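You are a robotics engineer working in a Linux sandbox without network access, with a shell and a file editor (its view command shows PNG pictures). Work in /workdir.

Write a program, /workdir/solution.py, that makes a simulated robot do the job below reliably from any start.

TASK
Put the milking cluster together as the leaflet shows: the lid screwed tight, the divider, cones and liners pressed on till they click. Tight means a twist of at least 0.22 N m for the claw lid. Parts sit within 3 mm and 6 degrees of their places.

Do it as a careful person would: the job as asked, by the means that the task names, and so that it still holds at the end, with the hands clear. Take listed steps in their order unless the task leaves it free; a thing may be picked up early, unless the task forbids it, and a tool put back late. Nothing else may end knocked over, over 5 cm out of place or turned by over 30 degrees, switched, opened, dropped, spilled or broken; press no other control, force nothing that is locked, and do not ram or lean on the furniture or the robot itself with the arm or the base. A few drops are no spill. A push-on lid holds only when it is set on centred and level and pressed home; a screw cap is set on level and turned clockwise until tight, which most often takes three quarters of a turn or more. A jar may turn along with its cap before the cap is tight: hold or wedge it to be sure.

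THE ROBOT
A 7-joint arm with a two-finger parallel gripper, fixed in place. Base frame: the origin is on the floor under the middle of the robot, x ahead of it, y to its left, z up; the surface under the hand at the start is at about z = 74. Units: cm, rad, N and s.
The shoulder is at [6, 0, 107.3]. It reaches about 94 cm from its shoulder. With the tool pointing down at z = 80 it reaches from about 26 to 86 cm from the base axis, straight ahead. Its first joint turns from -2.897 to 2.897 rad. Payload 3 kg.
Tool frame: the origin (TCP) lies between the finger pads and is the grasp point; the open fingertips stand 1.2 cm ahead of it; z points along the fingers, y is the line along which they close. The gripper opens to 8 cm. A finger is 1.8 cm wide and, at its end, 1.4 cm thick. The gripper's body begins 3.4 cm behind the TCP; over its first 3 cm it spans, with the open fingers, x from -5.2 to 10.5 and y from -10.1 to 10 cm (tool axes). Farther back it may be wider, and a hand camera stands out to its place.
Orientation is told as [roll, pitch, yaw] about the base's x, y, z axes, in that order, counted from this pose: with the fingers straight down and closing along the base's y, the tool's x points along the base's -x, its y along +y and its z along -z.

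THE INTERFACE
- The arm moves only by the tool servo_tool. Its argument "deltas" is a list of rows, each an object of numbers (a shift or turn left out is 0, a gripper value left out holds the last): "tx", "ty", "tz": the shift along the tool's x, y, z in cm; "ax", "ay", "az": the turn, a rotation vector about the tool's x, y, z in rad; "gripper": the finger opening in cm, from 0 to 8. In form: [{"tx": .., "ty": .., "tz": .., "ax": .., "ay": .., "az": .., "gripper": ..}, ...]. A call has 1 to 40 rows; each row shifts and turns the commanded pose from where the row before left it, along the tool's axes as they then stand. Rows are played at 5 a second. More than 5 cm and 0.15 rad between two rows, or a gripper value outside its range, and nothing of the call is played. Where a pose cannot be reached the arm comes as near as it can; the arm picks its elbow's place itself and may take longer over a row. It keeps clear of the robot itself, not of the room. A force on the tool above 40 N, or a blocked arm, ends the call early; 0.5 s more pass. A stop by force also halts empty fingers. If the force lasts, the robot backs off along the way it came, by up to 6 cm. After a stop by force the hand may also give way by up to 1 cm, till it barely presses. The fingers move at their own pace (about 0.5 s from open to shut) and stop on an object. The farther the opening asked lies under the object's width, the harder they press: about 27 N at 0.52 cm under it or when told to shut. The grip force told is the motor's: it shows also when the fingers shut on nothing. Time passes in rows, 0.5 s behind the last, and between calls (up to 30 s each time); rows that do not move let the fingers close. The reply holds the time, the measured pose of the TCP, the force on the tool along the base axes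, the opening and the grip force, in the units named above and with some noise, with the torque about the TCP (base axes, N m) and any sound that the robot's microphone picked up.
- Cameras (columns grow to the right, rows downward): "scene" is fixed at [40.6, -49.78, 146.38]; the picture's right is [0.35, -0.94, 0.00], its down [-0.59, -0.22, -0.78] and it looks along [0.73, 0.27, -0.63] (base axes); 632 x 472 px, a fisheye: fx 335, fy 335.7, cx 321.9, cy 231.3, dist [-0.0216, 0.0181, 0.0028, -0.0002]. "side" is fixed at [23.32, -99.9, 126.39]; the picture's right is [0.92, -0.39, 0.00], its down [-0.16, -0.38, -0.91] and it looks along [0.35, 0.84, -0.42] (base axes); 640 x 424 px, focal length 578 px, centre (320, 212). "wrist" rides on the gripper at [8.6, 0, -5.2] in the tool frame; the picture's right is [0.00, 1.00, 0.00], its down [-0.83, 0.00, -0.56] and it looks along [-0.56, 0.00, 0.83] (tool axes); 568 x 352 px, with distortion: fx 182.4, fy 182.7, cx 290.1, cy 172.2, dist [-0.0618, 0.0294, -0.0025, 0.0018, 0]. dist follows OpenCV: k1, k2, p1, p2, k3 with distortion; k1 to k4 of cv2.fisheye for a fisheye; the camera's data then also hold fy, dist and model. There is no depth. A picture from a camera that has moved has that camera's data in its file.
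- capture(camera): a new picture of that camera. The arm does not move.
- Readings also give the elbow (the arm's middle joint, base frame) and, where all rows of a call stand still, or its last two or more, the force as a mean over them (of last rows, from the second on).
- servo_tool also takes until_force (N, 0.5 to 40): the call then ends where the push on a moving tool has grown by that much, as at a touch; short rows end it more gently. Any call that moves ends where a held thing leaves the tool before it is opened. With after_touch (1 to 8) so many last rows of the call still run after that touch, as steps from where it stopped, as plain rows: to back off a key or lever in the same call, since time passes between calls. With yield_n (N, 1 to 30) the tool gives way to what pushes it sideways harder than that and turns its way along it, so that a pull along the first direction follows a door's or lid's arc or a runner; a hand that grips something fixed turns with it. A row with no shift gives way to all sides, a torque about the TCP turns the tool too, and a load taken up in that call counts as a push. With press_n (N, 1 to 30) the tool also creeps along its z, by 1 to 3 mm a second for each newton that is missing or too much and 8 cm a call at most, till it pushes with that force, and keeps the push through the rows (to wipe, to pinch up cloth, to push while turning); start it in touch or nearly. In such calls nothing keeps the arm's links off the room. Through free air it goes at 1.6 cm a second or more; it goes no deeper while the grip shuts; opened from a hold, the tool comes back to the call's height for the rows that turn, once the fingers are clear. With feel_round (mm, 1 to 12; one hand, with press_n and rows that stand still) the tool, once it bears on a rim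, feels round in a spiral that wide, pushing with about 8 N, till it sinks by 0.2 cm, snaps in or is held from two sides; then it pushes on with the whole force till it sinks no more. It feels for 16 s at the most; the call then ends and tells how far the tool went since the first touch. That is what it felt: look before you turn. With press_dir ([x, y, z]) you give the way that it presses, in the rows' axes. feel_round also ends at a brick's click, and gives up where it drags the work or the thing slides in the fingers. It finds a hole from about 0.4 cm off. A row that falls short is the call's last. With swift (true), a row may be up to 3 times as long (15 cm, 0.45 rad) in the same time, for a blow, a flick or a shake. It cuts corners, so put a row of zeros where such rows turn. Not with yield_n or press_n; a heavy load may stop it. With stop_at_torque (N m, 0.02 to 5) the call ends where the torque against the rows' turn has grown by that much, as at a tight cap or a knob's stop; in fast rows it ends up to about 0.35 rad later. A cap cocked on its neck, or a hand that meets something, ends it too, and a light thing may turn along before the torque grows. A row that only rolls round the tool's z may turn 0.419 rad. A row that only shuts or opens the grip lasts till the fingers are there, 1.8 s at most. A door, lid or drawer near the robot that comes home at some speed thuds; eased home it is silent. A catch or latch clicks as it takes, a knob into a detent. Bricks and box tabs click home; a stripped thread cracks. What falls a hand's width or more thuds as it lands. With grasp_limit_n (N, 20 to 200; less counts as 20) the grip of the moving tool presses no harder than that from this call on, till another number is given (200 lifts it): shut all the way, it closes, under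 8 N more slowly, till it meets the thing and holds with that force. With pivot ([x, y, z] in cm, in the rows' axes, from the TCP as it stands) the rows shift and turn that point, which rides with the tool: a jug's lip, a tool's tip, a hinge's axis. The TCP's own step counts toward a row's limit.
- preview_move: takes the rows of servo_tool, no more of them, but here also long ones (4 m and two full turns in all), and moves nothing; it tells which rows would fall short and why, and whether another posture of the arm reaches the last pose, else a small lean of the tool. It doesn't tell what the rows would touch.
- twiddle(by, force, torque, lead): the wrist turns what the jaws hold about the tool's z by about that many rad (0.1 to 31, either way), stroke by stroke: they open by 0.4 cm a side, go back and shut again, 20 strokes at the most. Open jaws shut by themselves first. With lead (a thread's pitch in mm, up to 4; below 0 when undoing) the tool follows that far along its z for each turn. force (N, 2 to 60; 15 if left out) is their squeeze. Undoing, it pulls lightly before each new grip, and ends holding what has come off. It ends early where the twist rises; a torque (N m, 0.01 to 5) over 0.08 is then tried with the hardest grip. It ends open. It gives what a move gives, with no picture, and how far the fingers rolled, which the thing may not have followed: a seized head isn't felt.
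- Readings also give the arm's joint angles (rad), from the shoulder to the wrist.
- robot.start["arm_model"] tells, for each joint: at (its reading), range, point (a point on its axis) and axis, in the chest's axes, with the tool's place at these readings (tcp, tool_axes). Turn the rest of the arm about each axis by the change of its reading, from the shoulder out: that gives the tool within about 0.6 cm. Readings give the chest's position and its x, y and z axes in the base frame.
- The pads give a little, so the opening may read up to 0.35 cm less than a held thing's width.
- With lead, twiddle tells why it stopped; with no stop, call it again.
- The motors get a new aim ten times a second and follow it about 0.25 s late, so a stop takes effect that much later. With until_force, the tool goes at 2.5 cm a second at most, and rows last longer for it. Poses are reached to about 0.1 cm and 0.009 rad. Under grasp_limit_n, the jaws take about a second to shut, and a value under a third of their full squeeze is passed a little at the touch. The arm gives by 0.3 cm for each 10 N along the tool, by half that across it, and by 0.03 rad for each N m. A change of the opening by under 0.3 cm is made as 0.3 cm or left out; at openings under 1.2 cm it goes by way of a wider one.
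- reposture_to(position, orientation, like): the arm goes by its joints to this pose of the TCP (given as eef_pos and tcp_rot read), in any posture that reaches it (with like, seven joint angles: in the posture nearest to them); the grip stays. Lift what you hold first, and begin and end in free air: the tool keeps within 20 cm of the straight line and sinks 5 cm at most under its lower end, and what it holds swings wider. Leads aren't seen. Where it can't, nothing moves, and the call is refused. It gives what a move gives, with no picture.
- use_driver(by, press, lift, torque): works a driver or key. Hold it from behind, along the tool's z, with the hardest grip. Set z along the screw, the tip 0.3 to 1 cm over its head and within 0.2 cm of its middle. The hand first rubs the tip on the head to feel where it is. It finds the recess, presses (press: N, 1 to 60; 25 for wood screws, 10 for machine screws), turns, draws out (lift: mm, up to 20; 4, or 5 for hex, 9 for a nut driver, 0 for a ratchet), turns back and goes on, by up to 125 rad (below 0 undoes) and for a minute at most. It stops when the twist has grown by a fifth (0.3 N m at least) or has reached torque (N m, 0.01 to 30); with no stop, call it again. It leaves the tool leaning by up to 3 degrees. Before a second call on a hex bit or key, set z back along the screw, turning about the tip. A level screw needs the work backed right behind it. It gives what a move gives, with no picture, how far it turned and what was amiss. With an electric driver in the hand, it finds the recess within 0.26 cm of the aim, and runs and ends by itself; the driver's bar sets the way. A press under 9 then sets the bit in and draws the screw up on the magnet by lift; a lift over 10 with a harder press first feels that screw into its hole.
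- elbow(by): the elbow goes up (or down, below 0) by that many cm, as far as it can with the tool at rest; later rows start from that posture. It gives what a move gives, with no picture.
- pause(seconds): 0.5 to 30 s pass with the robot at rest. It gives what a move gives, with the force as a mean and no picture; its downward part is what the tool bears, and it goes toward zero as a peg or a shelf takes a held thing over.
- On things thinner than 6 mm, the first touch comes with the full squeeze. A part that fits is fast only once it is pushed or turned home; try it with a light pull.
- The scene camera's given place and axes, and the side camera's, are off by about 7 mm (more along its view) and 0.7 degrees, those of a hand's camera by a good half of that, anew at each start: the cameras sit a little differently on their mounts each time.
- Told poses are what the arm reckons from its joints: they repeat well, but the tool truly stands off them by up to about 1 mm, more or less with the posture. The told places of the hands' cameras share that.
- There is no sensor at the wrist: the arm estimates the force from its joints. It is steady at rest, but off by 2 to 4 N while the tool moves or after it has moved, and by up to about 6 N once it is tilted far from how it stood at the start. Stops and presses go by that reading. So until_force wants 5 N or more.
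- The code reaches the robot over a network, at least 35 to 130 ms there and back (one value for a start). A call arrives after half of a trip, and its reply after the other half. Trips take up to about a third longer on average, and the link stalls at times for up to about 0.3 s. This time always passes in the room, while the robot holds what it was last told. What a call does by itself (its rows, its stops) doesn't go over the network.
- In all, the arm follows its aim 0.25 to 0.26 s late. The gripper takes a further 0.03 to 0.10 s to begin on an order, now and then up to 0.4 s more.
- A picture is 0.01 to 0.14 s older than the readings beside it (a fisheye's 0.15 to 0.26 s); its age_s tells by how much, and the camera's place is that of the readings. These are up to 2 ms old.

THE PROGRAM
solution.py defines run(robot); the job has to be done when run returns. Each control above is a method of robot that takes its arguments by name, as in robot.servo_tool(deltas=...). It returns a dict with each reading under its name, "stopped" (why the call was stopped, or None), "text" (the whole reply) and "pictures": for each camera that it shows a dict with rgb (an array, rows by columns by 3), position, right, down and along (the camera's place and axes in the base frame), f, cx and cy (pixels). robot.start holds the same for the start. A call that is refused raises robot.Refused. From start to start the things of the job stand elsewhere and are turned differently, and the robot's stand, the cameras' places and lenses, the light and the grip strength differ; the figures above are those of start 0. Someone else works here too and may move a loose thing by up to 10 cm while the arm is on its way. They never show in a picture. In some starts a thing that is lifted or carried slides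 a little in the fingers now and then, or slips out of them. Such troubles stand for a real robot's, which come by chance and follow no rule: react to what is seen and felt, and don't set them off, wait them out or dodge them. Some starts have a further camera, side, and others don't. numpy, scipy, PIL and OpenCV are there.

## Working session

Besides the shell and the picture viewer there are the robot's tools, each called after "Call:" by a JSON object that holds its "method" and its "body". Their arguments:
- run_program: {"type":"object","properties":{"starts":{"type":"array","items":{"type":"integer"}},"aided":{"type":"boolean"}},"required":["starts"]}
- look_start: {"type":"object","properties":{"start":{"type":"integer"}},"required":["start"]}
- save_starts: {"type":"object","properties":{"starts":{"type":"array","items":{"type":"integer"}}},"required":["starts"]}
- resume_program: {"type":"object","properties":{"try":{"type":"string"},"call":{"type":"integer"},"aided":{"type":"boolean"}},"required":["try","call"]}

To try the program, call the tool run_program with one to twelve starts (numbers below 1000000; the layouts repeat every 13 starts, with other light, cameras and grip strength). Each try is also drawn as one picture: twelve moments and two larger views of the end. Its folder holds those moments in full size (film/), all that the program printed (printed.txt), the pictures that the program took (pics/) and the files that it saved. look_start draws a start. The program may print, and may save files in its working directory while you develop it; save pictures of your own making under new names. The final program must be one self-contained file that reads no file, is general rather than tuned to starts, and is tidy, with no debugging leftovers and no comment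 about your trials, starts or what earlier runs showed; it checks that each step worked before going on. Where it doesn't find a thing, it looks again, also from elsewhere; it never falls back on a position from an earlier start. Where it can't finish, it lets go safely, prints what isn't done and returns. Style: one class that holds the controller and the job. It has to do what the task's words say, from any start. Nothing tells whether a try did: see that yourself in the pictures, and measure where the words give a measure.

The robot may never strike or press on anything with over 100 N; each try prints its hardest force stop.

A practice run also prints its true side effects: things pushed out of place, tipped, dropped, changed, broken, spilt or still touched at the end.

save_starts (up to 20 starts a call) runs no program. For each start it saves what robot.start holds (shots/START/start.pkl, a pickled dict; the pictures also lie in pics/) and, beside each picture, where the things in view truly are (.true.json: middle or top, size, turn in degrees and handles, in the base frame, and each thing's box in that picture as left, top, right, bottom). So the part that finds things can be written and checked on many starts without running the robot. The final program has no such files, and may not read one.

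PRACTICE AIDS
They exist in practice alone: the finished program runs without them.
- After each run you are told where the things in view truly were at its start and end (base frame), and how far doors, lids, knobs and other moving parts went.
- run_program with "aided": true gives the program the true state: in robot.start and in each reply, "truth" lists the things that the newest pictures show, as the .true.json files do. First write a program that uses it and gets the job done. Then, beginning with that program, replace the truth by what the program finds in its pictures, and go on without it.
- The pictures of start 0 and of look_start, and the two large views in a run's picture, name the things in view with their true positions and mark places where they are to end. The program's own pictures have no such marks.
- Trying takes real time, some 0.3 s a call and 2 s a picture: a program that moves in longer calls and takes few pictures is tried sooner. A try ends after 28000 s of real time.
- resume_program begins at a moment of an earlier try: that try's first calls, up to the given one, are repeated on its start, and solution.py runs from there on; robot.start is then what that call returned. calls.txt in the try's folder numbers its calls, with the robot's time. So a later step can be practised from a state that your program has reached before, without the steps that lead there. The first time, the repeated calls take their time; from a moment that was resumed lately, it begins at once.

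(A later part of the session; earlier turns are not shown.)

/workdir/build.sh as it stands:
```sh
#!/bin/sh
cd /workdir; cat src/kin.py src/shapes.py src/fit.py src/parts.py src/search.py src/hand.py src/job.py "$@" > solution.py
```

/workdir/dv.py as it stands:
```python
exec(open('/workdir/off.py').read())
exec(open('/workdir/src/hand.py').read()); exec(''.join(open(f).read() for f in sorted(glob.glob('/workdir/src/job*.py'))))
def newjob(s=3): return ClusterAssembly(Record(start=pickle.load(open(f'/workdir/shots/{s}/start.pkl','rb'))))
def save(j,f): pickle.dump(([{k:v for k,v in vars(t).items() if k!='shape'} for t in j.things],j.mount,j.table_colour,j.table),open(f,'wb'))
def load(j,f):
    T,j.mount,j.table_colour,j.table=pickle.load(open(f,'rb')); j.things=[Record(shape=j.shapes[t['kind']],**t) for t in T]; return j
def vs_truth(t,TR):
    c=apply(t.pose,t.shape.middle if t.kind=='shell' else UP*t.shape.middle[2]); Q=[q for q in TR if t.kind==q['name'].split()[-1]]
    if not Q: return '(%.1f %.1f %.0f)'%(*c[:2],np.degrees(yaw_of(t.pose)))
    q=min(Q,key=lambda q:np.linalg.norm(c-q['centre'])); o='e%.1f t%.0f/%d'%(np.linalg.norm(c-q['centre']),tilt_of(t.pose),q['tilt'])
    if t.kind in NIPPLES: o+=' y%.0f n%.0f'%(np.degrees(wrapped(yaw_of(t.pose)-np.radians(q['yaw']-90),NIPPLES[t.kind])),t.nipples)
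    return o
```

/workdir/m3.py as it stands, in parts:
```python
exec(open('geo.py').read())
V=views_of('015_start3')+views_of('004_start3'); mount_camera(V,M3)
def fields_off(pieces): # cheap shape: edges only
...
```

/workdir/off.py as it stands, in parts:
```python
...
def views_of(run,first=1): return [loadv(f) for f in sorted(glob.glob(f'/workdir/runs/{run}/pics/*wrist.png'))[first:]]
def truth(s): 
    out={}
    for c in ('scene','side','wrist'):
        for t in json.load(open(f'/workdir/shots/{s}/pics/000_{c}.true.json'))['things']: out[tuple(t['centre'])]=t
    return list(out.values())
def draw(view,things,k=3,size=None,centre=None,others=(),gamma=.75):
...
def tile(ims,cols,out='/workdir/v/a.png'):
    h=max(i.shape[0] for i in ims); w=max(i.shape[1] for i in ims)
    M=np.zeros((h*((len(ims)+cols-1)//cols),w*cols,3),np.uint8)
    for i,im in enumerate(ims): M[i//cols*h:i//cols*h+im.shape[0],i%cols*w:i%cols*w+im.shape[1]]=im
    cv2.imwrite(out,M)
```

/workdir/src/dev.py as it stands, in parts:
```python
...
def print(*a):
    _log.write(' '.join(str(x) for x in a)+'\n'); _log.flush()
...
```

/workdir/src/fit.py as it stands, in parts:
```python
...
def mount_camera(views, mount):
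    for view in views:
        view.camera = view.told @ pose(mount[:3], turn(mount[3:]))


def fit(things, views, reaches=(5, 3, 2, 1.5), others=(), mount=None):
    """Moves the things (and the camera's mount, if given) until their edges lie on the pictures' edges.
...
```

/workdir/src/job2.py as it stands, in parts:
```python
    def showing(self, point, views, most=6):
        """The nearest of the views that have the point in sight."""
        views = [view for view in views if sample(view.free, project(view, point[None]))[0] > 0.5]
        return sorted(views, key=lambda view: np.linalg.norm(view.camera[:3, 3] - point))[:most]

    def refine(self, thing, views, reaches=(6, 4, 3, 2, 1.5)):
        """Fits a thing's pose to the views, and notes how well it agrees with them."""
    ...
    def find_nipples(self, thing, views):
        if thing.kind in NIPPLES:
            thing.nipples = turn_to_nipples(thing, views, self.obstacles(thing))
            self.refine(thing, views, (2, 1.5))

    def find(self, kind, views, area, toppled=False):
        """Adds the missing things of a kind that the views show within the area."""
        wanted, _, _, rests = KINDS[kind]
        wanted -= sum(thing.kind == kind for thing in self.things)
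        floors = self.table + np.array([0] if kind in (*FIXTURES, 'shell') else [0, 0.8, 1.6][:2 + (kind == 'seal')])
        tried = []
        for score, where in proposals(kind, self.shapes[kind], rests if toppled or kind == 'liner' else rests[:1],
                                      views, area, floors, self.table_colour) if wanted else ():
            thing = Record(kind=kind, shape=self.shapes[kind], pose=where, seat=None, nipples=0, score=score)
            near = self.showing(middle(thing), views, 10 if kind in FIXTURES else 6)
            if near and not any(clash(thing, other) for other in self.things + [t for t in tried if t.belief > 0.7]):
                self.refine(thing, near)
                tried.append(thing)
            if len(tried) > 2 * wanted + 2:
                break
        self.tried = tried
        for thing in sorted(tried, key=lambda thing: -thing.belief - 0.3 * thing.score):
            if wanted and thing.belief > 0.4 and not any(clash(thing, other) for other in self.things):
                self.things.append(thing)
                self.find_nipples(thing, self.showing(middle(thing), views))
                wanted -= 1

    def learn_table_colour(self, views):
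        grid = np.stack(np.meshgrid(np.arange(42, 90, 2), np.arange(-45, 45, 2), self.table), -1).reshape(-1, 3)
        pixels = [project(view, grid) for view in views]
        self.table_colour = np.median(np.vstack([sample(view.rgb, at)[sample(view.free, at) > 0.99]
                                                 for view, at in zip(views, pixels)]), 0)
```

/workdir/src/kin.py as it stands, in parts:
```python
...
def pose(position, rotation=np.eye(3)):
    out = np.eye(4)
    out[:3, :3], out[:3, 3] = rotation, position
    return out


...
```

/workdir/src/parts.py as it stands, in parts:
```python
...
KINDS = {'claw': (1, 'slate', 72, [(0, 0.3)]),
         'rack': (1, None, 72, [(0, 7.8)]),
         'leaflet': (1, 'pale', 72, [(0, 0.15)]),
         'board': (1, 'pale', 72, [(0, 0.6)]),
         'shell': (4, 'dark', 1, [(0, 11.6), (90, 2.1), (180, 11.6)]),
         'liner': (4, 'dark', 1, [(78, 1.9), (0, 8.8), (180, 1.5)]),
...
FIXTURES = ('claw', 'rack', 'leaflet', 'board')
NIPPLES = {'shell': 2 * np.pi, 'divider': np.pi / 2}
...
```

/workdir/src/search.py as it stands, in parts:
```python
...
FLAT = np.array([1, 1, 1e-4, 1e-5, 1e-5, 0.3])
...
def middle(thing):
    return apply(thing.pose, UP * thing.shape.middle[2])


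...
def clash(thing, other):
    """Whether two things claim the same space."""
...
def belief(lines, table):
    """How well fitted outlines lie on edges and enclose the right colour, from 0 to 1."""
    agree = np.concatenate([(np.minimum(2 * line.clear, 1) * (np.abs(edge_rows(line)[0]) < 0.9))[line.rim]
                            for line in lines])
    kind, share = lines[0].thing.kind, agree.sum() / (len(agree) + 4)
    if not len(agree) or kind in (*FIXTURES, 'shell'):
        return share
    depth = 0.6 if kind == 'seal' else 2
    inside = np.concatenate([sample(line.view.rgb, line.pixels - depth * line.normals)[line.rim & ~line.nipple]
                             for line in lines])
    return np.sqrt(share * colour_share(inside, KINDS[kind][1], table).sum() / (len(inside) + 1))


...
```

Call:
{"method": "run_program", "body": {"starts": [13,14,15,17,18,19,20,21,22,23,24], "aided": true}}

```text
start 13: the program ran to its end; ended at 70 s after 63 calls; force stops 0; side effects: none; picture: runs/022_start13/film.png
truly, at the start (base frame, cm): valve ball middle [47.2, 1.0, 75.0], turned -31.0 degrees; claw seal middle [77.7, 34.6, 75.8], turned -91.0 degrees; teat cup shell middle [64.7, -39.8, 79.9], turned 9.0 degrees; teat cup shell middle [64.4, -27.6, 79.9], turned 6.0 degrees; teat cup shell middle [60.6, -56.7, 79.9], turned 172.0 degrees; teat cup shell middle [88.1, -41.3, 79.9], turned 78.0 degrees; claw lid middle [59.2, 8.3, 76.0], turned 28.0 degrees; air divider middle [65.9, -20.2, 75.1], turned 21.0 degrees; amber sight cone middle [59.8, 20.1, 76.1], turned -70.0 degrees; teat cup liner middle [88.4, -33.3, 76.2], turned 29.0 degrees; amber sight cone middle [78.3, 7.8, 76.1], turned -77.0 degrees; teat cup liner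 middle [60.4, -5.6, 79.3], turned 79.0 degrees; amber sight cone middle [87.5, 24.0, 76.1], turned -6.0 degrees; teat cup liner middle [51.8, -23.9, 76.1], turned 109.0 degrees; amber sight cone middle [63.7, 33.6, 76.1], turned -38.0 degrees; teat cup liner middle [51.4, -40.3, 76.1], turned -81.0 degrees
truly, at the end (base frame, cm): valve ball middle [47.2, 1.0, 75.0], turned -31.0 degrees; claw seal middle [77.7, 34.6, 75.8], turned -91.0 degrees; teat cup shell middle [64.7, -39.8, 79.9], turned 9.0 degrees; teat cup shell middle [64.4, -27.6, 79.9], turned 6.0 degrees; teat cup shell middle [60.6, -56.7, 79.9], turned 172.0 degrees; teat cup shell middle [88.1, -41.3, 79.9], turned 78.0 degrees; claw lid middle [59.2, 8.3, 76.0], turned 28.0 degrees; air divider middle [65.9, -20.2, 75.1], turned 21.0 degrees; amber sight cone middle [59.8, 20.1, 76.1], turned -70.0 degrees; teat cup liner middle [88.4, -33.3, 76.2], turned 29.0 degrees; amber sight cone middle [78.3, 7.8, 76.1], turned -77.0 degrees; teat cup liner middle [60.4, -5.6, 79.3], turned 79.0 degrees; amber sight cone middle [87.5, 24.0, 76.1], turned -6.0 degrees; teat cup liner middle [51.8, -23.9, 76.1], turned 109.0 degrees; amber sight cone middle [63.7, 33.6, 76.1], turned -38.0 degrees; teat cup liner middle [51.4, -40.3, 76.1], turned -81.0 degrees

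start 14: the program ran to its end; ended at 73 s after 64 calls; force stops 0; side effects: none; picture: runs/022_start14/film.png
truly, at the start (base frame, cm): valve ball middle [59.7, 5.9, 75.0], turned -165.0 degrees; claw seal middle [78.0, 30.0, 75.8], turned -90.0 degrees; teat cup shell middle [78.3, -3.0, 79.9], turned 69.0 degrees; teat cup shell middle [46.6, -18.8, 79.9], turned -139.0 degrees; teat cup shell middle [67.5, -27.8, 79.9], turned -62.0 degrees; teat cup shell middle [57.6, -41.8, 79.9], turned 157.0 degrees; claw lid middle [92.0, 21.4, 76.0], turned -101.0 degrees; air divider middle [67.7, -14.0, 75.6], turned -45.0 degrees; amber sight cone middle [47.8, 22.2, 76.1], turned -16.0 degrees; teat cup liner middle [53.4, -3.9, 76.1], turned 93.0 degrees; amber sight cone middle [64.9, 20.9, 76.1], turned 88.0 degrees; teat cup liner middle [54.4, -17.3, 76.3], turned 75.0 degrees; amber sight cone middle [67.8, 12.5, 76.1], turned 119.0 degrees; teat cup liner middle [78.3, -14.3, 76.1], turned 114.0 degrees; amber sight cone middle [57.1, 22.7, 76.1], turned -120.0 degrees; teat cup liner middle [71.7, -55.4, 76.1], turned -165.0 degrees
truly, at the end (base frame, cm): valve ball middle [59.7, 5.9, 75.0], turned -165.0 degrees; claw seal middle [78.0, 30.0, 75.8], turned -90.0 degrees; teat cup shell middle [78.3, -3.0, 79.9], turned 69.0 degrees; teat cup shell middle [46.6, -18.8, 79.9], turned -139.0 degrees; teat cup shell middle [67.5, -27.8, 79.9], turned -62.0 degrees; teat cup shell middle [57.6, -41.8, 79.9], turned 157.0 degrees; claw lid middle [92.0, 21.4, 76.0], turned -101.0 degrees; air divider middle [67.7, -14.0, 75.6], turned -45.0 degrees; amber sight cone middle [47.8, 22.2, 76.1], turned -16.0 degrees; teat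 cup liner middle [53.4, -3.9, 76.1], turned 93.0 degrees; amber sight cone middle [64.9, 20.9, 76.1], turned 88.0 degrees; teat cup liner middle [54.4, -17.3, 76.3], turned 75.0 degrees; amber sight cone middle [67.8, 12.5, 76.1], turned 119.0 degrees; teat cup liner middle [78.3, -14.3, 76.1], turned 114.0 degrees; amber sight cone middle [57.1, 22.7, 76.1], turned -120.0 degrees; teat cup liner middle [71.7, -55.4, 76.1], turned -165.0 degrees

start 15: the program ran to its end; ended at 72 s after 63 calls; force stops 0; side effects: none; picture: runs/022_start15/film.png
truly, at the start (base frame, cm): valve ball middle [73.8, 47.9, 75.0], turned -179.0 degrees; claw seal middle [78.0, 40.0, 75.8], turned -90.0 degrees; teat cup shell middle [78.4, 2.0, 79.9], turned 64.0 degrees; teat cup shell middle [61.5, -17.3, 79.9], turned 5.0 degrees; teat cup shell middle [44.3, -5.1, 79.9], turned -72.0 degrees; teat cup shell middle [63.4, -33.5, 79.9], turned -160.0 degrees; claw lid middle [77.4, 12.0, 76.3], turned -132.0 degrees; air divider middle [66.5, 7.4, 75.6], turned -24.0 degrees; amber sight cone middle [48.5, 17.3, 76.1], turned -80.0 degrees; teat cup liner middle [69.0, -19.3, 76.1], turned -84.0 degrees; amber sight cone middle [51.3, 29.0, 76.1], turned -102.0 degrees; teat cup liner middle [55.3, 0.9, 76.1], turned 62.0 degrees; amber sight cone middle [52.4, 7.6, 76.1], turned -57.0 degrees; teat cup liner middle [51.2, -32.3, 76.1], turned 147.0 degrees; amber sight cone middle [57.5, 33.9, 76.1], turned 177.0 degrees; teat cup liner middle [82.0, -35.1, 76.3], turned 138.0 degrees
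truly, at the end (base frame, cm): valve ball middle [73.8, 47.9, 75.0], turned -179.0 degrees; claw seal middle [78.0, 40.0, 75.8], turned -90.0 degrees; teat cup shell middle [78.4, 2.0, 79.9], turned 64.0 degrees; teat cup shell middle [61.5, -17.3, 79.9], turned 5.0 degrees; teat cup shell middle [44.3, -5.1, 79.9], turned -72.0 degrees; teat cup shell middle [63.4, -33.5, 79.9], turned -160.0 degrees; claw lid middle [77.4, 12.0, 76.3], turned -132.0 degrees; air divider middle [66.5, 7.4, 75.6], turned -24.0 degrees; amber sight cone middle [48.5, 17.3, 76.1], turned -80.0 degrees; teat cup liner middle [69.0, -19.3, 76.1], turned -84.0 degrees; amber sight cone middle [51.3, 29.0, 76.1], turned -102.0 degrees; teat cup liner middle [55.3, 0.9, 76.1], turned 62.0 degrees; amber sight cone middle [52.4, 7.6, 76.1], turned -57.0 degrees; teat cup liner middle [51.2, -32.3, 76.1], turned 147.0 degrees; amber sight cone middle [57.5, 33.9, 76.1], turned 177.0 degrees; teat cup liner middle [82.0, -35.1, 76.3], turned 138.0 degrees

start 17: the program ran to its end; ended at 69 s after 63 calls; force stops 0; side effects: none; picture: runs/022_start17/film.png
truly, at the start (base frame, cm): valve ball middle [49.0, 22.6, 75.0], turned 124.0 degrees; claw seal middle [78.7, 40.1, 75.8], turned -90.0 degrees; teat cup shell middle [50.6, 4.7, 79.9], turned 50.0 degrees; teat cup shell middle [62.4, -20.6, 79.9], turned 103.0 degrees; teat cup shell middle [57.6, -29.4, 79.9], turned 125.0 degrees; teat cup shell middle [66.9, -39.8, 79.9], turned 75.0 degrees; claw lid middle [74.4, 24.3, 76.8], turned 6.0 degrees; air divider middle [65.4, 26.0, 75.1], turned -43.0 degrees; amber sight cone middle [62.2, 46.8, 76.1], turned -161.0 degrees; teat cup liner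 middle [78.2, 4.1, 76.1], turned -49.0 degrees; amber sight cone middle [64.8, 34.2, 76.1], turned -106.0 degrees; teat cup liner middle [70.0, -20.2, 76.1], turned 134.0 degrees; amber sight cone middle [57.7, 21.9, 76.1], turned -111.0 degrees; teat cup liner middle [67.3, -13.1, 76.1], turned 148.0 degrees; amber sight cone middle [63.6, 53.4, 76.1], turned -9.0 degrees; teat cup liner middle [85.1, -36.2, 76.3], turned 151.0 degrees
truly, at the end (base frame, cm): valve ball middle [49.0, 22.6, 75.0], turned 124.0 degrees; claw seal middle [78.7, 40.1, 75.8], turned -90.0 degrees; teat cup shell middle [50.6, 4.7, 79.9], turned 50.0 degrees; teat cup shell middle [62.4, -20.6, 79.9], turned 103.0 degrees; teat cup shell middle [57.6, -29.4, 79.9], turned 125.0 degrees; teat cup shell middle [66.9, -39.8, 79.9], turned 75.0 degrees; claw lid middle [74.4, 24.3, 76.8], turned 6.0 degrees; air divider middle [65.4, 26.0, 75.1], turned -43.0 degrees; amber sight cone middle [62.2, 46.8, 76.1], turned -161.0 degrees; teat cup liner middle [78.2, 4.1, 76.1], turned -49.0 degrees; amber sight cone middle [64.8, 34.2, 76.1], turned -106.0 degrees; teat cup liner middle [70.0, -20.2, 76.1], turned 134.0 degrees; amber sight cone middle [57.7, 21.9, 76.1], turned -111.0 degrees; teat cup liner middle [67.3, -13.1, 76.1], turned 148.0 degrees; amber sight cone middle [63.6, 53.4, 76.1], turned -9.0 degrees; teat cup liner middle [85.1, -36.2, 76.3], turned 151.0 degrees

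start 18: the program ran to its end; ended at 72 s after 63 calls; force stops 0; side effects: none; picture: runs/022_start18/film.png
truly, at the start (base frame, cm): valve ball middle [78.3, 3.6, 75.0], turned -169.0 degrees; claw seal middle [76.8, 31.2, 75.8], turned -85.0 degrees; teat cup shell middle [67.1, -27.2, 79.9], turned 171.0 degrees; teat cup shell middle [43.4, -25.5, 79.9], turned -160.0 degrees; teat cup shell middle [52.3, -11.3, 79.9], turned -124.0 degrees; teat cup shell middle [57.2, -53.3, 79.9], turned -75.0 degrees; claw lid middle [79.9, 11.9, 76.8], turned -116.0 degrees; air divider middle [67.3, 42.1, 75.1], turned 166.0 degrees; amber sight cone middle [53.7, 21.3, 76.1], turned -120.0 degrees; teat cup liner middle [79.3, -11.2, 76.2], turned -42.0 degrees; amber sight cone middle [42.3, -5.7, 76.1], turned 25.0 degrees; teat cup liner middle [83.9, -45.7, 76.1], turned -64.0 degrees; amber sight cone middle [62.7, 10.4, 76.1], turned 32.0 degrees; teat cup liner middle [66.3, -41.9, 76.1], turned -125.0 degrees; amber sight cone middle [67.5, 26.8, 76.1], turned -108.0 degrees; teat cup liner middle [53.2, -42.8, 76.1], turned -126.0 degrees
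truly, at the end (base frame, cm): valve ball middle [78.3, 3.6, 75.0], turned -169.0 degrees; claw seal middle [76.8, 31.2, 75.8], turned -85.0 degrees; teat cup shell middle [67.1, -27.2, 79.9], turned 171.0 degrees; teat cup shell middle [43.4, -25.5, 79.9], turned -160.0 degrees; teat cup shell middle [52.3, -11.3, 79.9], turned -124.0 degrees; teat cup shell middle [57.2, -53.3, 79.9], turned -75.0 degrees; claw lid middle [79.9, 11.9, 76.8], turned -116.0 degrees; air divider middle [67.3, 42.1, 75.1], turned 166.0 degrees; amber sight cone middle [53.7, 21.3, 76.1], turned -120.0 degrees; teat cup liner middle [79.3, -11.2, 76.2], turned -42.0 degrees; amber sight cone middle [42.3, -5.7, 76.1], turned 25.0 degrees; teat cup liner middle [83.9, -45.7, 76.1], turned -64.0 degrees; amber sight cone middle [62.7, 10.4, 76.1], turned 32.0 degrees; teat cup liner middle [66.3, -41.9, 76.1], turned -125.0 degrees; amber sight cone middle [67.5, 26.8, 76.1], turned -108.0 degrees; teat cup liner middle [53.2, -42.8, 76.1], turned -126.0 degrees

start 19: the program ran to its end; ended at 72 s after 63 calls; force stops 0; side effects: none; picture: runs/022_start19/film.png
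truly, at the start (base frame, cm): valve ball middle [81.2, 34.8, 75.8], turned 118.0 degrees; claw seal middle [78.0, 45.0, 75.8], turned -90.0 degrees; teat cup shell middle [60.4, -3.8, 79.9], turned -111.0 degrees; teat cup shell middle [65.1, -38.3, 79.9], turned -50.0 degrees; teat cup shell middle [45.0, 0.4, 79.9], turned -37.0 degrees; teat cup shell middle [52.6, -37.3, 79.9], turned -94.0 degrees; claw lid middle [63.5, 50.9, 76.0], turned 142.0 degrees; air divider middle [74.2, 28.9, 75.9], turned 65.0 degrees; amber sight cone middle [77.6, 16.5, 76.1], turned -155.0 degrees; teat cup liner middle [61.8, 9.3, 79.3], turned -6.0 degrees; amber sight cone middle [56.9, 19.1, 76.1], turned 173.0 degrees; teat cup liner middle [77.0, -1.3, 76.1], turned -53.0 degrees; amber sight cone middle [65.1, 21.3, 76.1], turned 37.0 degrees; teat cup liner middle [72.1, -24.7, 76.3], turned -32.0 degrees; amber sight cone middle [55.9, 27.4, 76.1], turned -162.0 degrees; teat cup liner middle [86.0, -36.5, 76.1], turned 74.0 degrees
truly, at the end (base frame, cm): valve ball middle [81.2, 34.8, 75.8], turned 118.0 degrees; claw seal middle [78.0, 45.0, 75.8], turned -90.0 degrees; teat cup shell middle [60.4, -3.8, 79.9], turned -111.0 degrees; teat cup shell middle [65.1, -38.3, 79.9], turned -50.0 degrees; teat cup shell middle [45.0, 0.4, 79.9], turned -37.0 degrees; teat cup shell middle [52.6, -37.3, 79.9], turned -94.0 degrees; claw lid middle [63.5, 50.9, 76.0], turned 142.0 degrees; air divider middle [74.2, 28.9, 75.9], turned 65.0 degrees; amber sight cone middle [77.6, 16.5, 76.1], turned -155.0 degrees; teat cup liner middle [61.8, 9.3, 79.3], turned -6.0 degrees; amber sight cone middle [56.9, 19.1, 76.1], turned 173.0 degrees; teat cup liner middle [77.0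, -1.3, 76.1], turned -53.0 degrees; amber sight cone middle [65.1, 21.3, 76.1], turned 37.0 degrees; teat cup liner middle [72.1, -24.7, 76.3], turned -32.0 degrees; amber sight cone middle [55.9, 27.4, 76.1], turned -162.0 degrees; teat cup liner middle [86.0, -36.5, 76.1], turned 74.0 degrees

start 20: the program ran to its end; ended at 75 s after 63 calls; force stops 0; side effects: none; picture: runs/022_start20/film.png
truly, at the start (base frame, cm): valve ball middle [72.3, 51.1, 75.0], turned 48.0 degrees; claw seal middle [78.0, 40.0, 75.8], turned -90.0 degrees; teat cup shell middle [56.3, 0.1, 79.9], turned -15.0 degrees; teat cup shell middle [79.1, -6.6, 79.9], turned 115.0 degrees; teat cup shell middle [65.8, -8.9, 79.9], turned 160.0 degrees; teat cup shell middle [55.6, -47.3, 79.9], turned -86.0 degrees; claw lid middle [45.7, 9.5, 76.0], turned -91.0 degrees; air divider middle [80.1, 0.9, 75.1], turned 167.0 degrees; amber sight cone middle [79.8, 12.2, 76.1], turned 169.0 degrees; teat cup liner middle [85.2, -38.1, 76.1], turned 106.0 degrees; amber sight cone middle [55.1, 11.8, 76.1], turned -10.0 degrees; teat cup liner middle [56.6, -21.7, 76.1], turned -170.0 degrees; amber sight cone middle [56.7, 37.4, 76.1], turned 114.0 degrees; teat cup liner middle [54.2, -37.2, 76.1], turned -25.0 degrees; amber sight cone middle [61.3, 48.9, 76.1], turned 90.0 degrees; teat cup liner middle [69.7, -19.3, 76.4], turned -158.0 degrees
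truly, at the end (base frame, cm): valve ball middle [72.3, 51.1, 75.0], turned 48.0 degrees; claw seal middle [78.0, 40.0, 75.8], turned -90.0 degrees; teat cup shell middle [56.3, 0.1, 79.9], turned -15.0 degrees; teat cup shell middle [79.1, -6.6, 79.9], turned 115.0 degrees; teat cup shell middle [65.8, -8.9, 79.9], turned 160.0 degrees; teat cup shell middle [55.6, -47.3, 79.9], turned -86.0 degrees; claw lid middle [45.7, 9.5, 76.0], turned -91.0 degrees; air divider middle [80.1, 0.9, 75.1], turned 167.0 degrees; amber sight cone middle [79.8, 12.2, 76.1], turned 169.0 degrees; teat cup liner middle [85.2, -38.1, 76.1], turned 106.0 degrees; amber sight cone middle [55.1, 11.8, 76.1], turned -10.0 degrees; teat cup liner middle [56.6, -21.7, 76.1], turned -170.0 degrees; amber sight cone middle [56.7, 37.4, 76.1], turned 114.0 degrees; teat cup liner middle [54.2, -37.2, 76.1], turned -25.0 degrees; amber sight cone middle [61.3, 48.9, 76.1], turned 90.0 degrees; teat cup liner middle [69.7, -19.3, 76.4], turned -158.0 degrees

start 21: the program ran to its end; ended at 76 s after 63 calls; force stops 0; side effects: none; picture: runs/022_start21/film.png
truly, at the start (base frame, cm): valve ball middle [70.3, 29.1, 75.0], turned 52.0 degrees; claw seal middle [78.0, 50.0, 75.8], turned -90.0 degrees; teat cup shell middle [66.1, -34.6, 79.9], turned -132.0 degrees; teat cup shell middle [57.7, -3.4, 79.9], turned 81.0 degrees; teat cup shell middle [48.5, -11.3, 79.9], turned 69.0 degrees; teat cup shell middle [58.4, -16.1, 79.9], turned 9.0 degrees; claw lid middle [57.5, 23.1, 76.3], turned 139.0 degrees; air divider middle [60.7, 42.6, 75.1], turned -117.0 degrees; amber sight cone middle [47.5, 33.1, 76.1], turned -63.0 degrees; teat cup liner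 middle [73.7, 8.4, 77.3], turned -47.0 degrees; amber sight cone middle [81.0, 20.7, 76.1], turned -151.0 degrees; teat cup liner middle [88.1, -25.1, 76.1], turned -36.0 degrees; amber sight cone middle [66.2, 63.6, 76.1], turned 84.0 degrees; teat cup liner middle [77.2, 1.5, 76.1], turned -134.0 degrees; amber sight cone middle [47.8, 49.2, 76.1], turned 92.0 degrees; teat cup liner middle [50.9, -25.9, 76.1], turned 177.0 degrees
truly, at the end (base frame, cm): valve ball middle [70.3, 29.1, 75.0], turned 52.0 degrees; claw seal middle [78.0, 50.0, 75.8], turned -90.0 degrees; teat cup shell middle [66.1, -34.6, 79.9], turned -132.0 degrees; teat cup shell middle [57.7, -3.4, 79.9], turned 81.0 degrees; teat cup shell middle [48.5, -11.3, 79.9], turned 69.0 degrees; teat cup shell middle [58.4, -16.1, 79.9], turned 9.0 degrees; claw lid middle [57.5, 23.1, 76.3], turned 139.0 degrees; air divider middle [60.7, 42.6, 75.1], turned -117.0 degrees; amber sight cone middle [47.5, 33.1, 76.1], turned -63.0 degrees; teat cup liner middle [73.7, 8.4, 77.3], turned -47.0 degrees; amber sight cone middle [81.0, 20.7, 76.1], turned -151.0 degrees; teat cup liner middle [88.1, -25.1, 76.1], turned -36.0 degrees; amber sight cone middle [66.2, 63.6, 76.1], turned 84.0 degrees; teat cup liner middle [77.2, 1.5, 76.1], turned -134.0 degrees; amber sight cone middle [47.8, 49.2, 76.1], turned 92.0 degrees; teat cup liner middle [50.9, -25.9, 76.1], turned 177.0 degrees

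start 22: the program ran to its end; ended at 70 s after 63 calls; force stops 0; side effects: none; picture: runs/022_start22/film.png
truly, at the start (base frame, cm): valve ball middle [76.4, 29.1, 75.8], turned 89.0 degrees; claw seal middle [78.0, 45.0, 75.8], turned -90.0 degrees; teat cup shell middle [55.0, -8.0, 79.9], turned 104.0 degrees; teat cup shell middle [49.5, 2.7, 79.9], turned -112.0 degrees; teat cup shell middle [83.3, -36.1, 79.9], turned -91.0 degrees; teat cup shell middle [73.2, -46.3, 79.9], turned -109.0 degrees; claw lid middle [48.5, 50.9, 76.0], turned 2.0 degrees; air divider middle [87.7, 34.4, 75.1], turned -28.0 degrees; amber sight cone middle [59.3, 54.9, 76.1], turned -118.0 degrees; teat cup liner middle [80.0, 5.5, 76.1], turned -24.0 degrees; amber sight cone middle [80.8, 17.3, 76.1], turned 69.0 degrees; teat cup liner middle [65.3, 16.5, 76.4], turned 151.0 degrees; amber sight cone middle [57.1, 45.5, 76.1], turned -65.0 degrees; teat cup liner middle [59.0, -28.5, 76.1], turned 134.0 degrees; amber sight cone middle [67.5, 46.5, 76.1], turned -35.0 degrees; teat cup liner middle [51.7, -23.3, 76.1], turned 157.0 degrees
truly, at the end (base frame, cm): valve ball middle [76.4, 29.1, 75.8], turned 89.0 degrees; claw seal middle [78.0, 45.0, 75.8], turned -90.0 degrees; teat cup shell middle [55.0, -8.0, 79.9], turned 104.0 degrees; teat cup shell middle [49.5, 2.7, 79.9], turned -112.0 degrees; teat cup shell middle [83.3, -36.1, 79.9], turned -91.0 degrees; teat cup shell middle [73.2, -46.3, 79.9], turned -109.0 degrees; claw lid middle [48.5, 50.9, 76.0], turned 2.0 degrees; air divider middle [87.7, 34.4, 75.1], turned -28.0 degrees; amber sight cone middle [59.3, 54.9, 76.1], turned -118.0 degrees; teat cup liner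 middle [80.0, 5.5, 76.1], turned -24.0 degrees; amber sight cone middle [80.8, 17.3, 76.1], turned 69.0 degrees; teat cup liner middle [65.3, 16.5, 76.4], turned 151.0 degrees; amber sight cone middle [57.1, 45.5, 76.1], turned -65.0 degrees; teat cup liner middle [59.0, -28.5, 76.1], turned 134.0 degrees; amber sight cone middle [67.5, 46.5, 76.1], turned -35.0 degrees; teat cup liner middle [51.7, -23.3, 76.1], turned 157.0 degrees

start 23: the program ran to its end; ended at 74 s after 63 calls; force stops 0; side effects: none; picture: runs/022_start23/film.png
truly, at the start (base frame, cm): valve ball middle [60.8, 46.4, 75.0], turned 60.0 degrees; claw seal middle [77.7, 45.3, 75.8], turned -87.0 degrees; teat cup shell middle [66.7, -25.0, 79.9], turned -74.0 degrees; teat cup shell middle [55.8, 2.5, 79.9], turned -68.0 degrees; teat cup shell middle [62.8, -35.1, 79.9], turned -43.0 degrees; teat cup shell middle [82.3, -45.9, 79.9], turned 9.0 degrees; claw lid middle [67.6, 15.7, 76.5], turned -172.0 degrees; air divider middle [80.4, 4.1, 75.1], turned 41.0 degrees; amber sight cone middle [51.7, 26.9, 76.1], turned -90.0 degrees; teat cup liner middle [62.1, -10.7, 76.1], turned -162.0 degrees; amber sight cone middle [44.8, 43.7, 76.1], turned -32.0 degrees; teat cup liner middle [65.6, -43.8, 76.1], turned 46.0 degrees; amber sight cone middle [66.1, 53.9, 76.1], turned -52.0 degrees; teat cup liner middle [54.0, -38.6, 76.1], turned -108.0 degrees; amber sight cone middle [63.5, 40.0, 76.1], turned -83.0 degrees; teat cup liner middle [55.8, -26.7, 76.1], turned 167.0 degrees
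truly, at the end (base frame, cm): valve ball middle [60.8, 46.4, 75.0], turned 60.0 degrees; claw seal middle [77.7, 45.3, 75.8], turned -87.0 degrees; teat cup shell middle [66.7, -25.0, 79.9], turned -74.0 degrees; teat cup shell middle [55.8, 2.5, 79.9], turned -68.0 degrees; teat cup shell middle [62.8, -35.1, 79.9], turned -43.0 degrees; teat cup shell middle [82.3, -45.9, 79.9], turned 9.0 degrees; claw lid middle [67.6, 15.7, 76.5], turned -172.0 degrees; air divider middle [80.4, 4.1, 75.1], turned 41.0 degrees; amber sight cone middle [51.7, 26.9, 76.1], turned -90.0 degrees; teat cup liner middle [62.1, -10.7, 76.1], turned -162.0 degrees; amber sight cone middle [44.8, 43.7, 76.1], turned -32.0 degrees; teat cup liner middle [65.6, -43.8, 76.1], turned 46.0 degrees; amber sight cone middle [66.1, 53.9, 76.1], turned -52.0 degrees; teat cup liner middle [54.0, -38.6, 76.1], turned -108.0 degrees; amber sight cone middle [63.5, 40.0, 76.1], turned -83.0 degrees; teat cup liner middle [55.8, -26.7, 76.1], turned 167.0 degrees

start 24: the program ran to its end; ended at 70 s after 63 calls; force stops 0; side effects: none; picture: runs/022_start24/film.png
truly, at the start (base frame, cm): valve ball middle [83.9, 38.2, 75.0], turned -167.0 degrees; claw seal middle [73.7, 30.0, 75.8], turned -90.0 degrees; teat cup shell middle [56.8, -14.1, 79.9], turned 116.0 degrees; teat cup shell middle [57.6, -37.0, 79.9], turned -53.0 degrees; teat cup shell middle [71.5, -62.9, 79.9], turned 177.0 degrees; teat cup shell middle [63.1, -49.9, 79.9], turned -170.0 degrees; claw lid middle [66.7, 12.3, 76.5], turned 51.0 degrees; air divider middle [57.8, 35.0, 75.1], turned -79.0 degrees; amber sight cone middle [81.4, 1.9, 76.1], turned -152.0 degrees; teat cup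 liner middle [75.2, -7.1, 76.6], turned 37.0 degrees; amber sight cone middle [70.5, 39.3, 76.1], turned -124.0 degrees; teat cup liner middle [53.0, -48.5, 76.1], turned 98.0 degrees; amber sight cone middle [58.9, 14.2, 76.1], turned -178.0 degrees; teat cup liner middle [76.1, -16.7, 76.3], turned -18.0 degrees; amber sight cone middle [56.9, -3.1, 76.1], turned 75.0 degrees; teat cup liner middle [70.3, -34.1, 76.3], turned 103.0 degrees
truly, at the end (base frame, cm): valve ball middle [83.9, 38.2, 75.0], turned -167.0 degrees; claw seal middle [73.7, 30.0, 75.8], turned -90.0 degrees; teat cup shell middle [56.8, -14.1, 79.9], turned 116.0 degrees; teat cup shell middle [57.6, -37.0, 79.9], turned -53.0 degrees; teat cup shell middle [71.5, -62.9, 79.9], turned 177.0 degrees; teat cup shell middle [63.1, -49.9, 79.9], turned -170.0 degrees; claw lid middle [66.7, 12.3, 76.5], turned 51.0 degrees; air divider middle [57.8, 35.0, 75.1], turned -79.0 degrees; amber sight cone middle [81.4, 1.9, 76.1], turned -152.0 degrees; teat cup liner middle [75.2, -7.1, 76.6], turned 37.0 degrees; amber sight cone middle [70.5, 39.3, 76.1], turned -124.0 degrees; teat cup liner middle [53.0, -48.5, 76.1], turned 98.0 degrees; amber sight cone middle [58.9, 14.2, 76.1], turned -178.0 degrees; teat cup liner middle [76.1, -16.7, 76.3], turned -18.0 degrees; amber sight cone middle [56.9, -3.1, 76.1], turned 75.0 degrees; teat cup liner middle [70.3, -34.1, 76.3], turned 103.0 degrees
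```

```bash
cd /workdir
cat > d1.py <<'EOF'
exec(open('dv.py').read())
j=newjob()
for s in map(int,sys.argv[1:]):
    V=views_of({12:'021_start12',3:'004_start3'}.get(s,f'022_start{s+13}')); j.things=[]; j.mount=np.zeros(6); j.learn_table_colour(V); TR=truth(s); t0=time.time(); out=[]
    for kind in KINDS:
        j.find(kind,V,(30,108,-76,76)); got=[t for t in j.things if t.kind==kind]
        rej=[t for t in j.tried if not any(clash(t,o) for o in j.things)]
        me=lambda t:t.belief+.3*t.score
        o='%s %.2f/%.2f'%(kind,min(map(me,got),default=0),max(map(me,rej),default=0))
        if len(got)<KINDS[kind][0]: o+=' MISSING'
        for t in got:
            v=vs_truth(t,TR)
            if kind=='leaflet' or v[0]=='e' and (float(v.split()[0][1:])>.35 or kind in NIPPLES and abs(int(v.split()[2][1:]))>8): o+=' [%.1f/%.2f %s]'%(t.score,t.belief,v)
        out.append(o)
        if kind=='claw':
            c=j.things[0]; c.slack=np.array([1,1,1,1e-5,1e-5,.3]); fit(j.things,V,(6,4,3,2,1.5),mount=j.mount); out.append('z%.2f'%c.pose[2,3]); c.pose[2,3]=74; c.slack=FLAT; fit(j.things,V,(3,2,1.5),mount=j.mount)
    fit(j.things,V,(3,2,1.5),mount=j.mount); print('==',s,'t%.0f'%(time.time()-t0),'; '.join(out),j.things[0].pose[:2,3]); save(j,f'v/world{s}.pkl')
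EOF
sed -i 's/if wanted and thing.belief > 0.4 and not/if wanted and thing.belief + 0.3 * thing.score > 0.5 and not/' src/job2.py
cat > all.sh <<'EOF'
#!/bin/sh
(OMP_NUM_THREADS=1 python $1 0 1 2 3 4 5 > v/o1.txt 2>&1 & OMP_NUM_THREADS=1 python $1 6 7 8 9 10 11 12 > v/o2.txt 2>&1; wait); cat v/o1.txt v/o2.txt
EOF
chmod +x all.sh; ./all.sh d1.py
```

```text
== 0 t29 claw 0.86/0.35; z74.00; rack 0.92/0.34; leaflet 0.85/0.64 [0.8/0.59 (95.5 -8.1 -0)]; board 1.21/0.71; shell 1.01/0.46 [1.0/0.72 e0.7 t0/0 y79 n10]; liner 1.09/0.71; lid 1.28/0.51; cone 1.03/0.33; seal 1.44/0.20; ball 1.45/0.15; divider 1.24/0.83 [67.   -8.07]
== 1 t27 claw 0.51/0.30; z74.00; rack 0.78/0.35; leaflet 0.72/0.53 [0.8/0.48 (95.2 -9.9 1)]; board 1.18/0.64; shell 0.86/0.36 [1.0/0.56 e1.1 t0/0 y-175 n1]; liner 1.15/0.54; lid 1.22/0.45; cone 1.08/0.33; seal 1.40/0.17; ball 1.44/0.17; divider 1.01/0.78 [0.8/0.78 e43.6 t21/0 y35 n17] [67.07 -7.91]
== 2 t28 claw 0.64/0.31; z73.96; rack 0.83/0.25; leaflet 0.87/0.82 [0.6/0.69 (86.9 -68.1 -90)]; board 1.19/0.63; shell 0.95/0.39 [1.0/0.73 e0.1 t0/0 y-9 n5]; liner 1.14/0.64; lid 1.23/0.26; cone 1.12/0.11; seal 1.39/0.16; ball 1.33/0.57; divider 0.92/0.77 [0.8/0.67 e16.5 t43/0 y1 n6] [66.91  2.01]
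== 3 t24 claw 0.79/0.40; z74.15; rack 0.92/0.58; leaflet 0.88/0.69 [0.6/0.69 (95.8 2.1 -0)]; board 1.12/0.92; shell 0.96/0.38; liner 1.20/0.87; lid 1.27/0.17; cone 1.06/0.10; seal 1.37/0.23; ball 1.35/0.39; divider 1.21/0.86 [67.11  2.06]
== 4 t27 claw 0.72/0.35; z73.89; rack 0.93/0.55; leaflet 0.77/0.60 [0.8/0.52 (95.5 6.9 -0)]; board 1.19/0.63; shell 1.03/0.40; liner 1.09/0.67; lid 1.27/0.17; cone 1.10/0.10; seal 1.44/0.15; ball 1.40/0.68; divider 1.04/0.87 [66.95  6.96]
== 5 t23 claw 0.74/0.31; z74.02; rack 0.88/0.34; leaflet 0.84/0.84 [0.5/0.70 (60.6 62.2 90)]; board 1.14/0.77; shell 1.02/0.38; liner 1.17/0.65; lid 1.27/0.19; cone 1.11/0.72; seal 1.45/0.15; ball 1.44/0.37; divider 1.14/0.75 [67.05 -8.1 ]
== 6 t29 claw 0.64/0.32; z73.96; rack 0.84/0.52; leaflet 0.84/0.72 [0.8/0.59 (94.8 8.4 1)]; board 1.16/0.71; shell 0.97/0.46; liner 1.15/0.56; lid 1.24/0.17; cone 1.07/0.12; seal 1.41/0.19; ball 1.25/0.60; divider 1.10/0.86 [1.2/0.74 e0.4 t0/0 y0 n78] [66.92  6.96]
== 7 t29 claw 0.67/0.29; z73.92; rack 0.84/0.49; leaflet 0.85/0.52 [0.9/0.60 (95.3 2.2 -0)]; board 1.23/0.65; shell 0.92/0.33; liner 1.18/0.67; lid 1.23/0.29; cone 1.01/0.11; seal 1.37/0.20; ball 1.36/0.67; divider 1.14/0.00 [66.93  2.17]
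== 8 t29 claw 0.65/0.31; z74.00; rack 0.86/0.53; leaflet 0.82/0.78 [0.8/0.59 (87.2 -58.3 -90)]; board 1.14/0.50; shell 0.82/0.31; liner 1.08/0.64; lid 1.20/0.16; cone 1.11/0.12; seal 1.40/0.18; ball 1.34/0.15; divider 0.88/0.73 [67.   12.02]
== 9 t27 claw 0.81/0.35; z74.03; rack 0.89/0.24; leaflet 0.81/0.67 [0.9/0.54 (95.7 7.1 -0)]; board 1.28/0.69; shell 1.01/0.32; liner 1.29/0.65; lid 1.26/0.17; cone 1.18/0.10; seal 1.42/0.19; ball 1.41/0.73; divider 1.05/0.87 [67.16  7.13]
== 10 t26 claw 0.65/0.24; z73.95; rack 0.82/0.54; leaflet 0.80/0.59 [0.9/0.54 (95.5 6.9 -0)]; board 1.19/0.61; shell 0.92/0.32; liner 1.25/0.66; lid 1.26/0.16; cone 1.05/0.10; seal 1.42/0.16; ball 1.39/0.85; divider 1.20/0.89 [66.96  6.92]
== 11 t25 claw 0.63/0.32; z73.98; rack 0.92/0.35; leaflet 0.95/0.45 [0.9/0.68 (95.5 -8.0 0)]; board 1.06/0.65; shell 1.02/0.31; liner 1.20/0.66; lid 1.22/0.52; cone 1.12/0.32; seal 1.41/0.17; ball 1.40/0.16; divider 1.18/0.65 [67.04 -8.04]
== 12 t22 claw 0.66/0.32; z73.92; rack 0.89/0.53; leaflet 0.89/0.88 [0.7/0.68 (86.4 -68.2 -90)]; board 1.22/0.62; shell 0.97/0.44; liner 1.09/0.62; lid 1.26/0.31; cone 1.16/0.11; seal 1.44/0.20; ball 1.44/0.59; divider 0.99/0.91 [0.8/0.75 e45.9 t9/0 y-38 n17] [66.95  2.04]
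```

```bash
cd /workdir && python - <<'EOF'
s=open('src/search.py').read()
s=s.replace('''    kind, share = lines[0].thing.kind, agree.sum() / (len(agree) + 4)
''','''    kind = lines[0].thing.kind
    share = agree.sum() / (len(agree) + (150 if kind in FIXTURES else 4))
''')
open('src/search.py','w').write(s)
s=open('src/job2.py').read()
a=s.index("            near = self.showing(middle(thing), views, 10"); b=s.index("    def learn_table_colour")
s=s[:a]+'''            near = views if kind in FIXTURES else self.showing(middle(thing), views)
            if near and not any(clash(thing, other) for other in self.things + [t for t in tried if t.belief > 0.7]):
                self.refine(thing, near)
                if thing.belief > 0.4 or kind == 'divider':
                    self.find_nipples(thing, near)
                thing.merit = thing.belief + 0.3 * score + (min(thing.nipples / 150, 0.4) - 0.3) * (kind == 'divider')
                tried.append(thing)
            if len(tried) > 2 * wanted + 2:
                break
        self.tried = tried
        for thing in sorted(tried, key=lambda thing: -thing.merit):
            if wanted and thing.merit > 0.45 and not any(clash(thing, other) for other in self.things):
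                self.things.append(thing)
                wanted -= 1

'''+s[b:]
open('src/job2.py','w').write(s)
EOF
sed -i 's/me=lambda t:t.belief+.3\*t.score/me=lambda t:t.merit/; s/if kind==.leaflet. or v/if kind=="leaflet" and abs(t.pose[0,3]-95.5)+abs(t.pose[1,3]-j.things[0].pose[1,3])>.7 or v/' d1.py; ./all.sh d1.py
```

```text
== 0 t30 claw 0.81/0.34; z74.00; rack 0.85/0.31; leaflet 0.82/0.59; board 1.18/0.54; shell 1.01/0.46 [1.0/0.73 e0.7 t0/0 y78 n10]; liner 1.11/0.70; lid 1.28/0.52; cone 1.04/0.33; seal 1.44/0.20; ball 1.45/0.15; divider 1.33/0.64 [67.   -8.07]
== 1 t26 claw 0.49/0.30; z73.99; rack 0.74/0.32; leaflet 0.72/0.54 [0.8/0.48 (95.2 -10.0 1)]; board 1.13/0.61; shell 0.86/0.37 [1.0/0.55 e1.1 t0/0 y-175 n-0]; liner 1.15/0.55; lid 1.22/0.45; cone 1.07/0.34; seal 1.40/0.17; ball 1.44/0.17; divider 1.15/0.20 [67.07 -7.9 ]
== 2 t30 claw 0.63/0.31; z73.96; rack 0.77/0.24; leaflet 0.83/0.63 [0.9/0.57 (95.6 0.9 -0)]; board 1.14/0.61; shell 0.95/0.31 [1.0/0.73 e0.1 t0/0 y-9 n5]; liner 1.13/0.64; lid 1.23/0.26; cone 1.11/0.11; seal 1.39/0.16; ball 1.33/0.57; divider 0.67/0.62 [0.9/0.71 e28.3 t57/0 y12 n0] [66.91  2.01]
== 3 t21 claw 0.74/0.39; z74.15; rack 0.82/0.53; leaflet 0.76/0.57; board 1.06/0.74; shell 0.96/0.39; liner 1.20/0.85; lid 1.27/0.17; cone 1.06/0.10; seal 1.37/0.23; ball 1.35/0.17; divider 1.30/0.79 [67.11  2.06]
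== 4 t31 claw 0.67/0.34; z73.90; rack 0.89/0.54; leaflet 0.82/0.63; board 1.14/0.60; shell 1.03/0.40; liner 1.08/0.73; lid 1.26/0.17; cone 1.11/0.10; seal 1.42/0.15; ball 1.40/0.67; divider 1.14/0.82 [66.95  6.96]
== 5 t30 claw 0.69/0.31; z74.02; rack 0.83/0.32; leaflet 0.81/0.67; board 1.09/0.76; shell 1.02/0.33; liner 1.16/0.69; lid 1.27/0.51; cone 1.10/0.35; seal 1.45/0.15; ball 1.44/0.16; divider 1.24/0.56 [67.05 -8.1 ]
== 6 t30 claw 0.59/0.32; z73.95; rack 0.79/0.48; leaflet 0.81/0.59 [0.8/0.56 (94.8 8.4 1)]; board 1.11/0.59; shell 0.97/0.47; liner 1.15/0.57; lid 1.24/0.17; cone 1.07/0.12; seal 1.40/0.19; ball 1.26/0.62; divider 1.20/0.58 [1.2/0.73 e0.4 t0/0 y0 n77] [66.92  6.96]
== 7 t26 claw 0.65/0.29; z73.92; rack 0.78/0.46; leaflet 0.81/0.50; board 1.18/0.63; shell 0.92/0.34; liner 1.15/0.66; lid 1.23/0.28; cone 1.02/0.11; seal 1.38/0.20; ball 1.36/0.67; divider 1.24/0.69 [66.93  2.17]
== 8 t30 claw 0.63/0.32; z74.00; rack 0.80/0.52; leaflet 0.75/0.64; board 1.11/0.48; shell 0.78/0.30; liner 1.08/0.63; lid 1.20/0.16; cone 1.11/0.12; seal 1.40/0.18; ball 1.32/0.15; divider 0.93/0.56 [67.   12.02]
== 9 t25 claw 0.76/0.36; z74.03; rack 0.83/0.22; leaflet 0.82/0.60; board 1.22/0.67; shell 1.01/0.34; liner 1.29/0.64; lid 1.26/0.17; cone 1.18/0.10; seal 1.41/0.19; ball 1.41/0.72; divider 1.15/0.70 [67.16  7.13]
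== 10 t29 claw 0.61/0.24; z73.95; rack 0.78/0.50; leaflet 0.76/0.56; board 1.13/0.59; shell 0.92/0.31; liner 1.25/0.66; lid 1.26/0.16; cone 1.06/0.10; seal 1.42/0.16; ball 1.38/0.85; divider 1.30/0.70 [66.96  6.92]
== 11 t30 claw 0.57/0.31; z74.00; rack 0.85/0.32; leaflet 0.89/0.40; board 1.02/0.57; shell 0.97/0.32; liner 1.20/0.65; lid 1.23/0.50; cone 1.12/0.32; seal 1.42/0.17; ball 1.39/0.16; divider 1.28/0.50 [67.04 -8.04]
== 12 t31 claw 0.64/0.30; z73.91; rack 0.83/0.48; leaflet 0.82/0.65; board 1.17/0.59; shell 0.98/0.40; liner 1.09/0.62; lid 1.26/0.31; cone 1.16/0.11; seal 1.44/0.20; ball 1.44/0.59; divider 1.16/0.79 [66.95  2.04]
```

```bash
cd /workdir && cat > c1.py <<'EOF'
exec(open('dv.py').read())
j=newjob(); ims=[]
for s,ids in ((1,(7,11)),(6,(7,11))):
    load(j,f'v/world{s}.pkl'); V=views_of(f'022_start{s+13}'); mount_camera(V,j.mount)
    for i in ids: ims.append(draw(V[i],[t for t in j.things if t.kind in FIXTURES],k=1.45,others=j.things))
for s in (2,1):
    load(j,f'v/world{s}.pkl'); V=views_of(f'022_start{s+13}'); mount_camera(V,j.mount)
    c=j.things[0]; vs=j.showing(middle(c),V,2)
    ims.append(np.hstack([draw(v,[c],k=2.5,size=164,centre=middle(c),others=j.things) for v in vs]))
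tile(ims,2)
EOF
python c1.py
```

```text
(no output)
```

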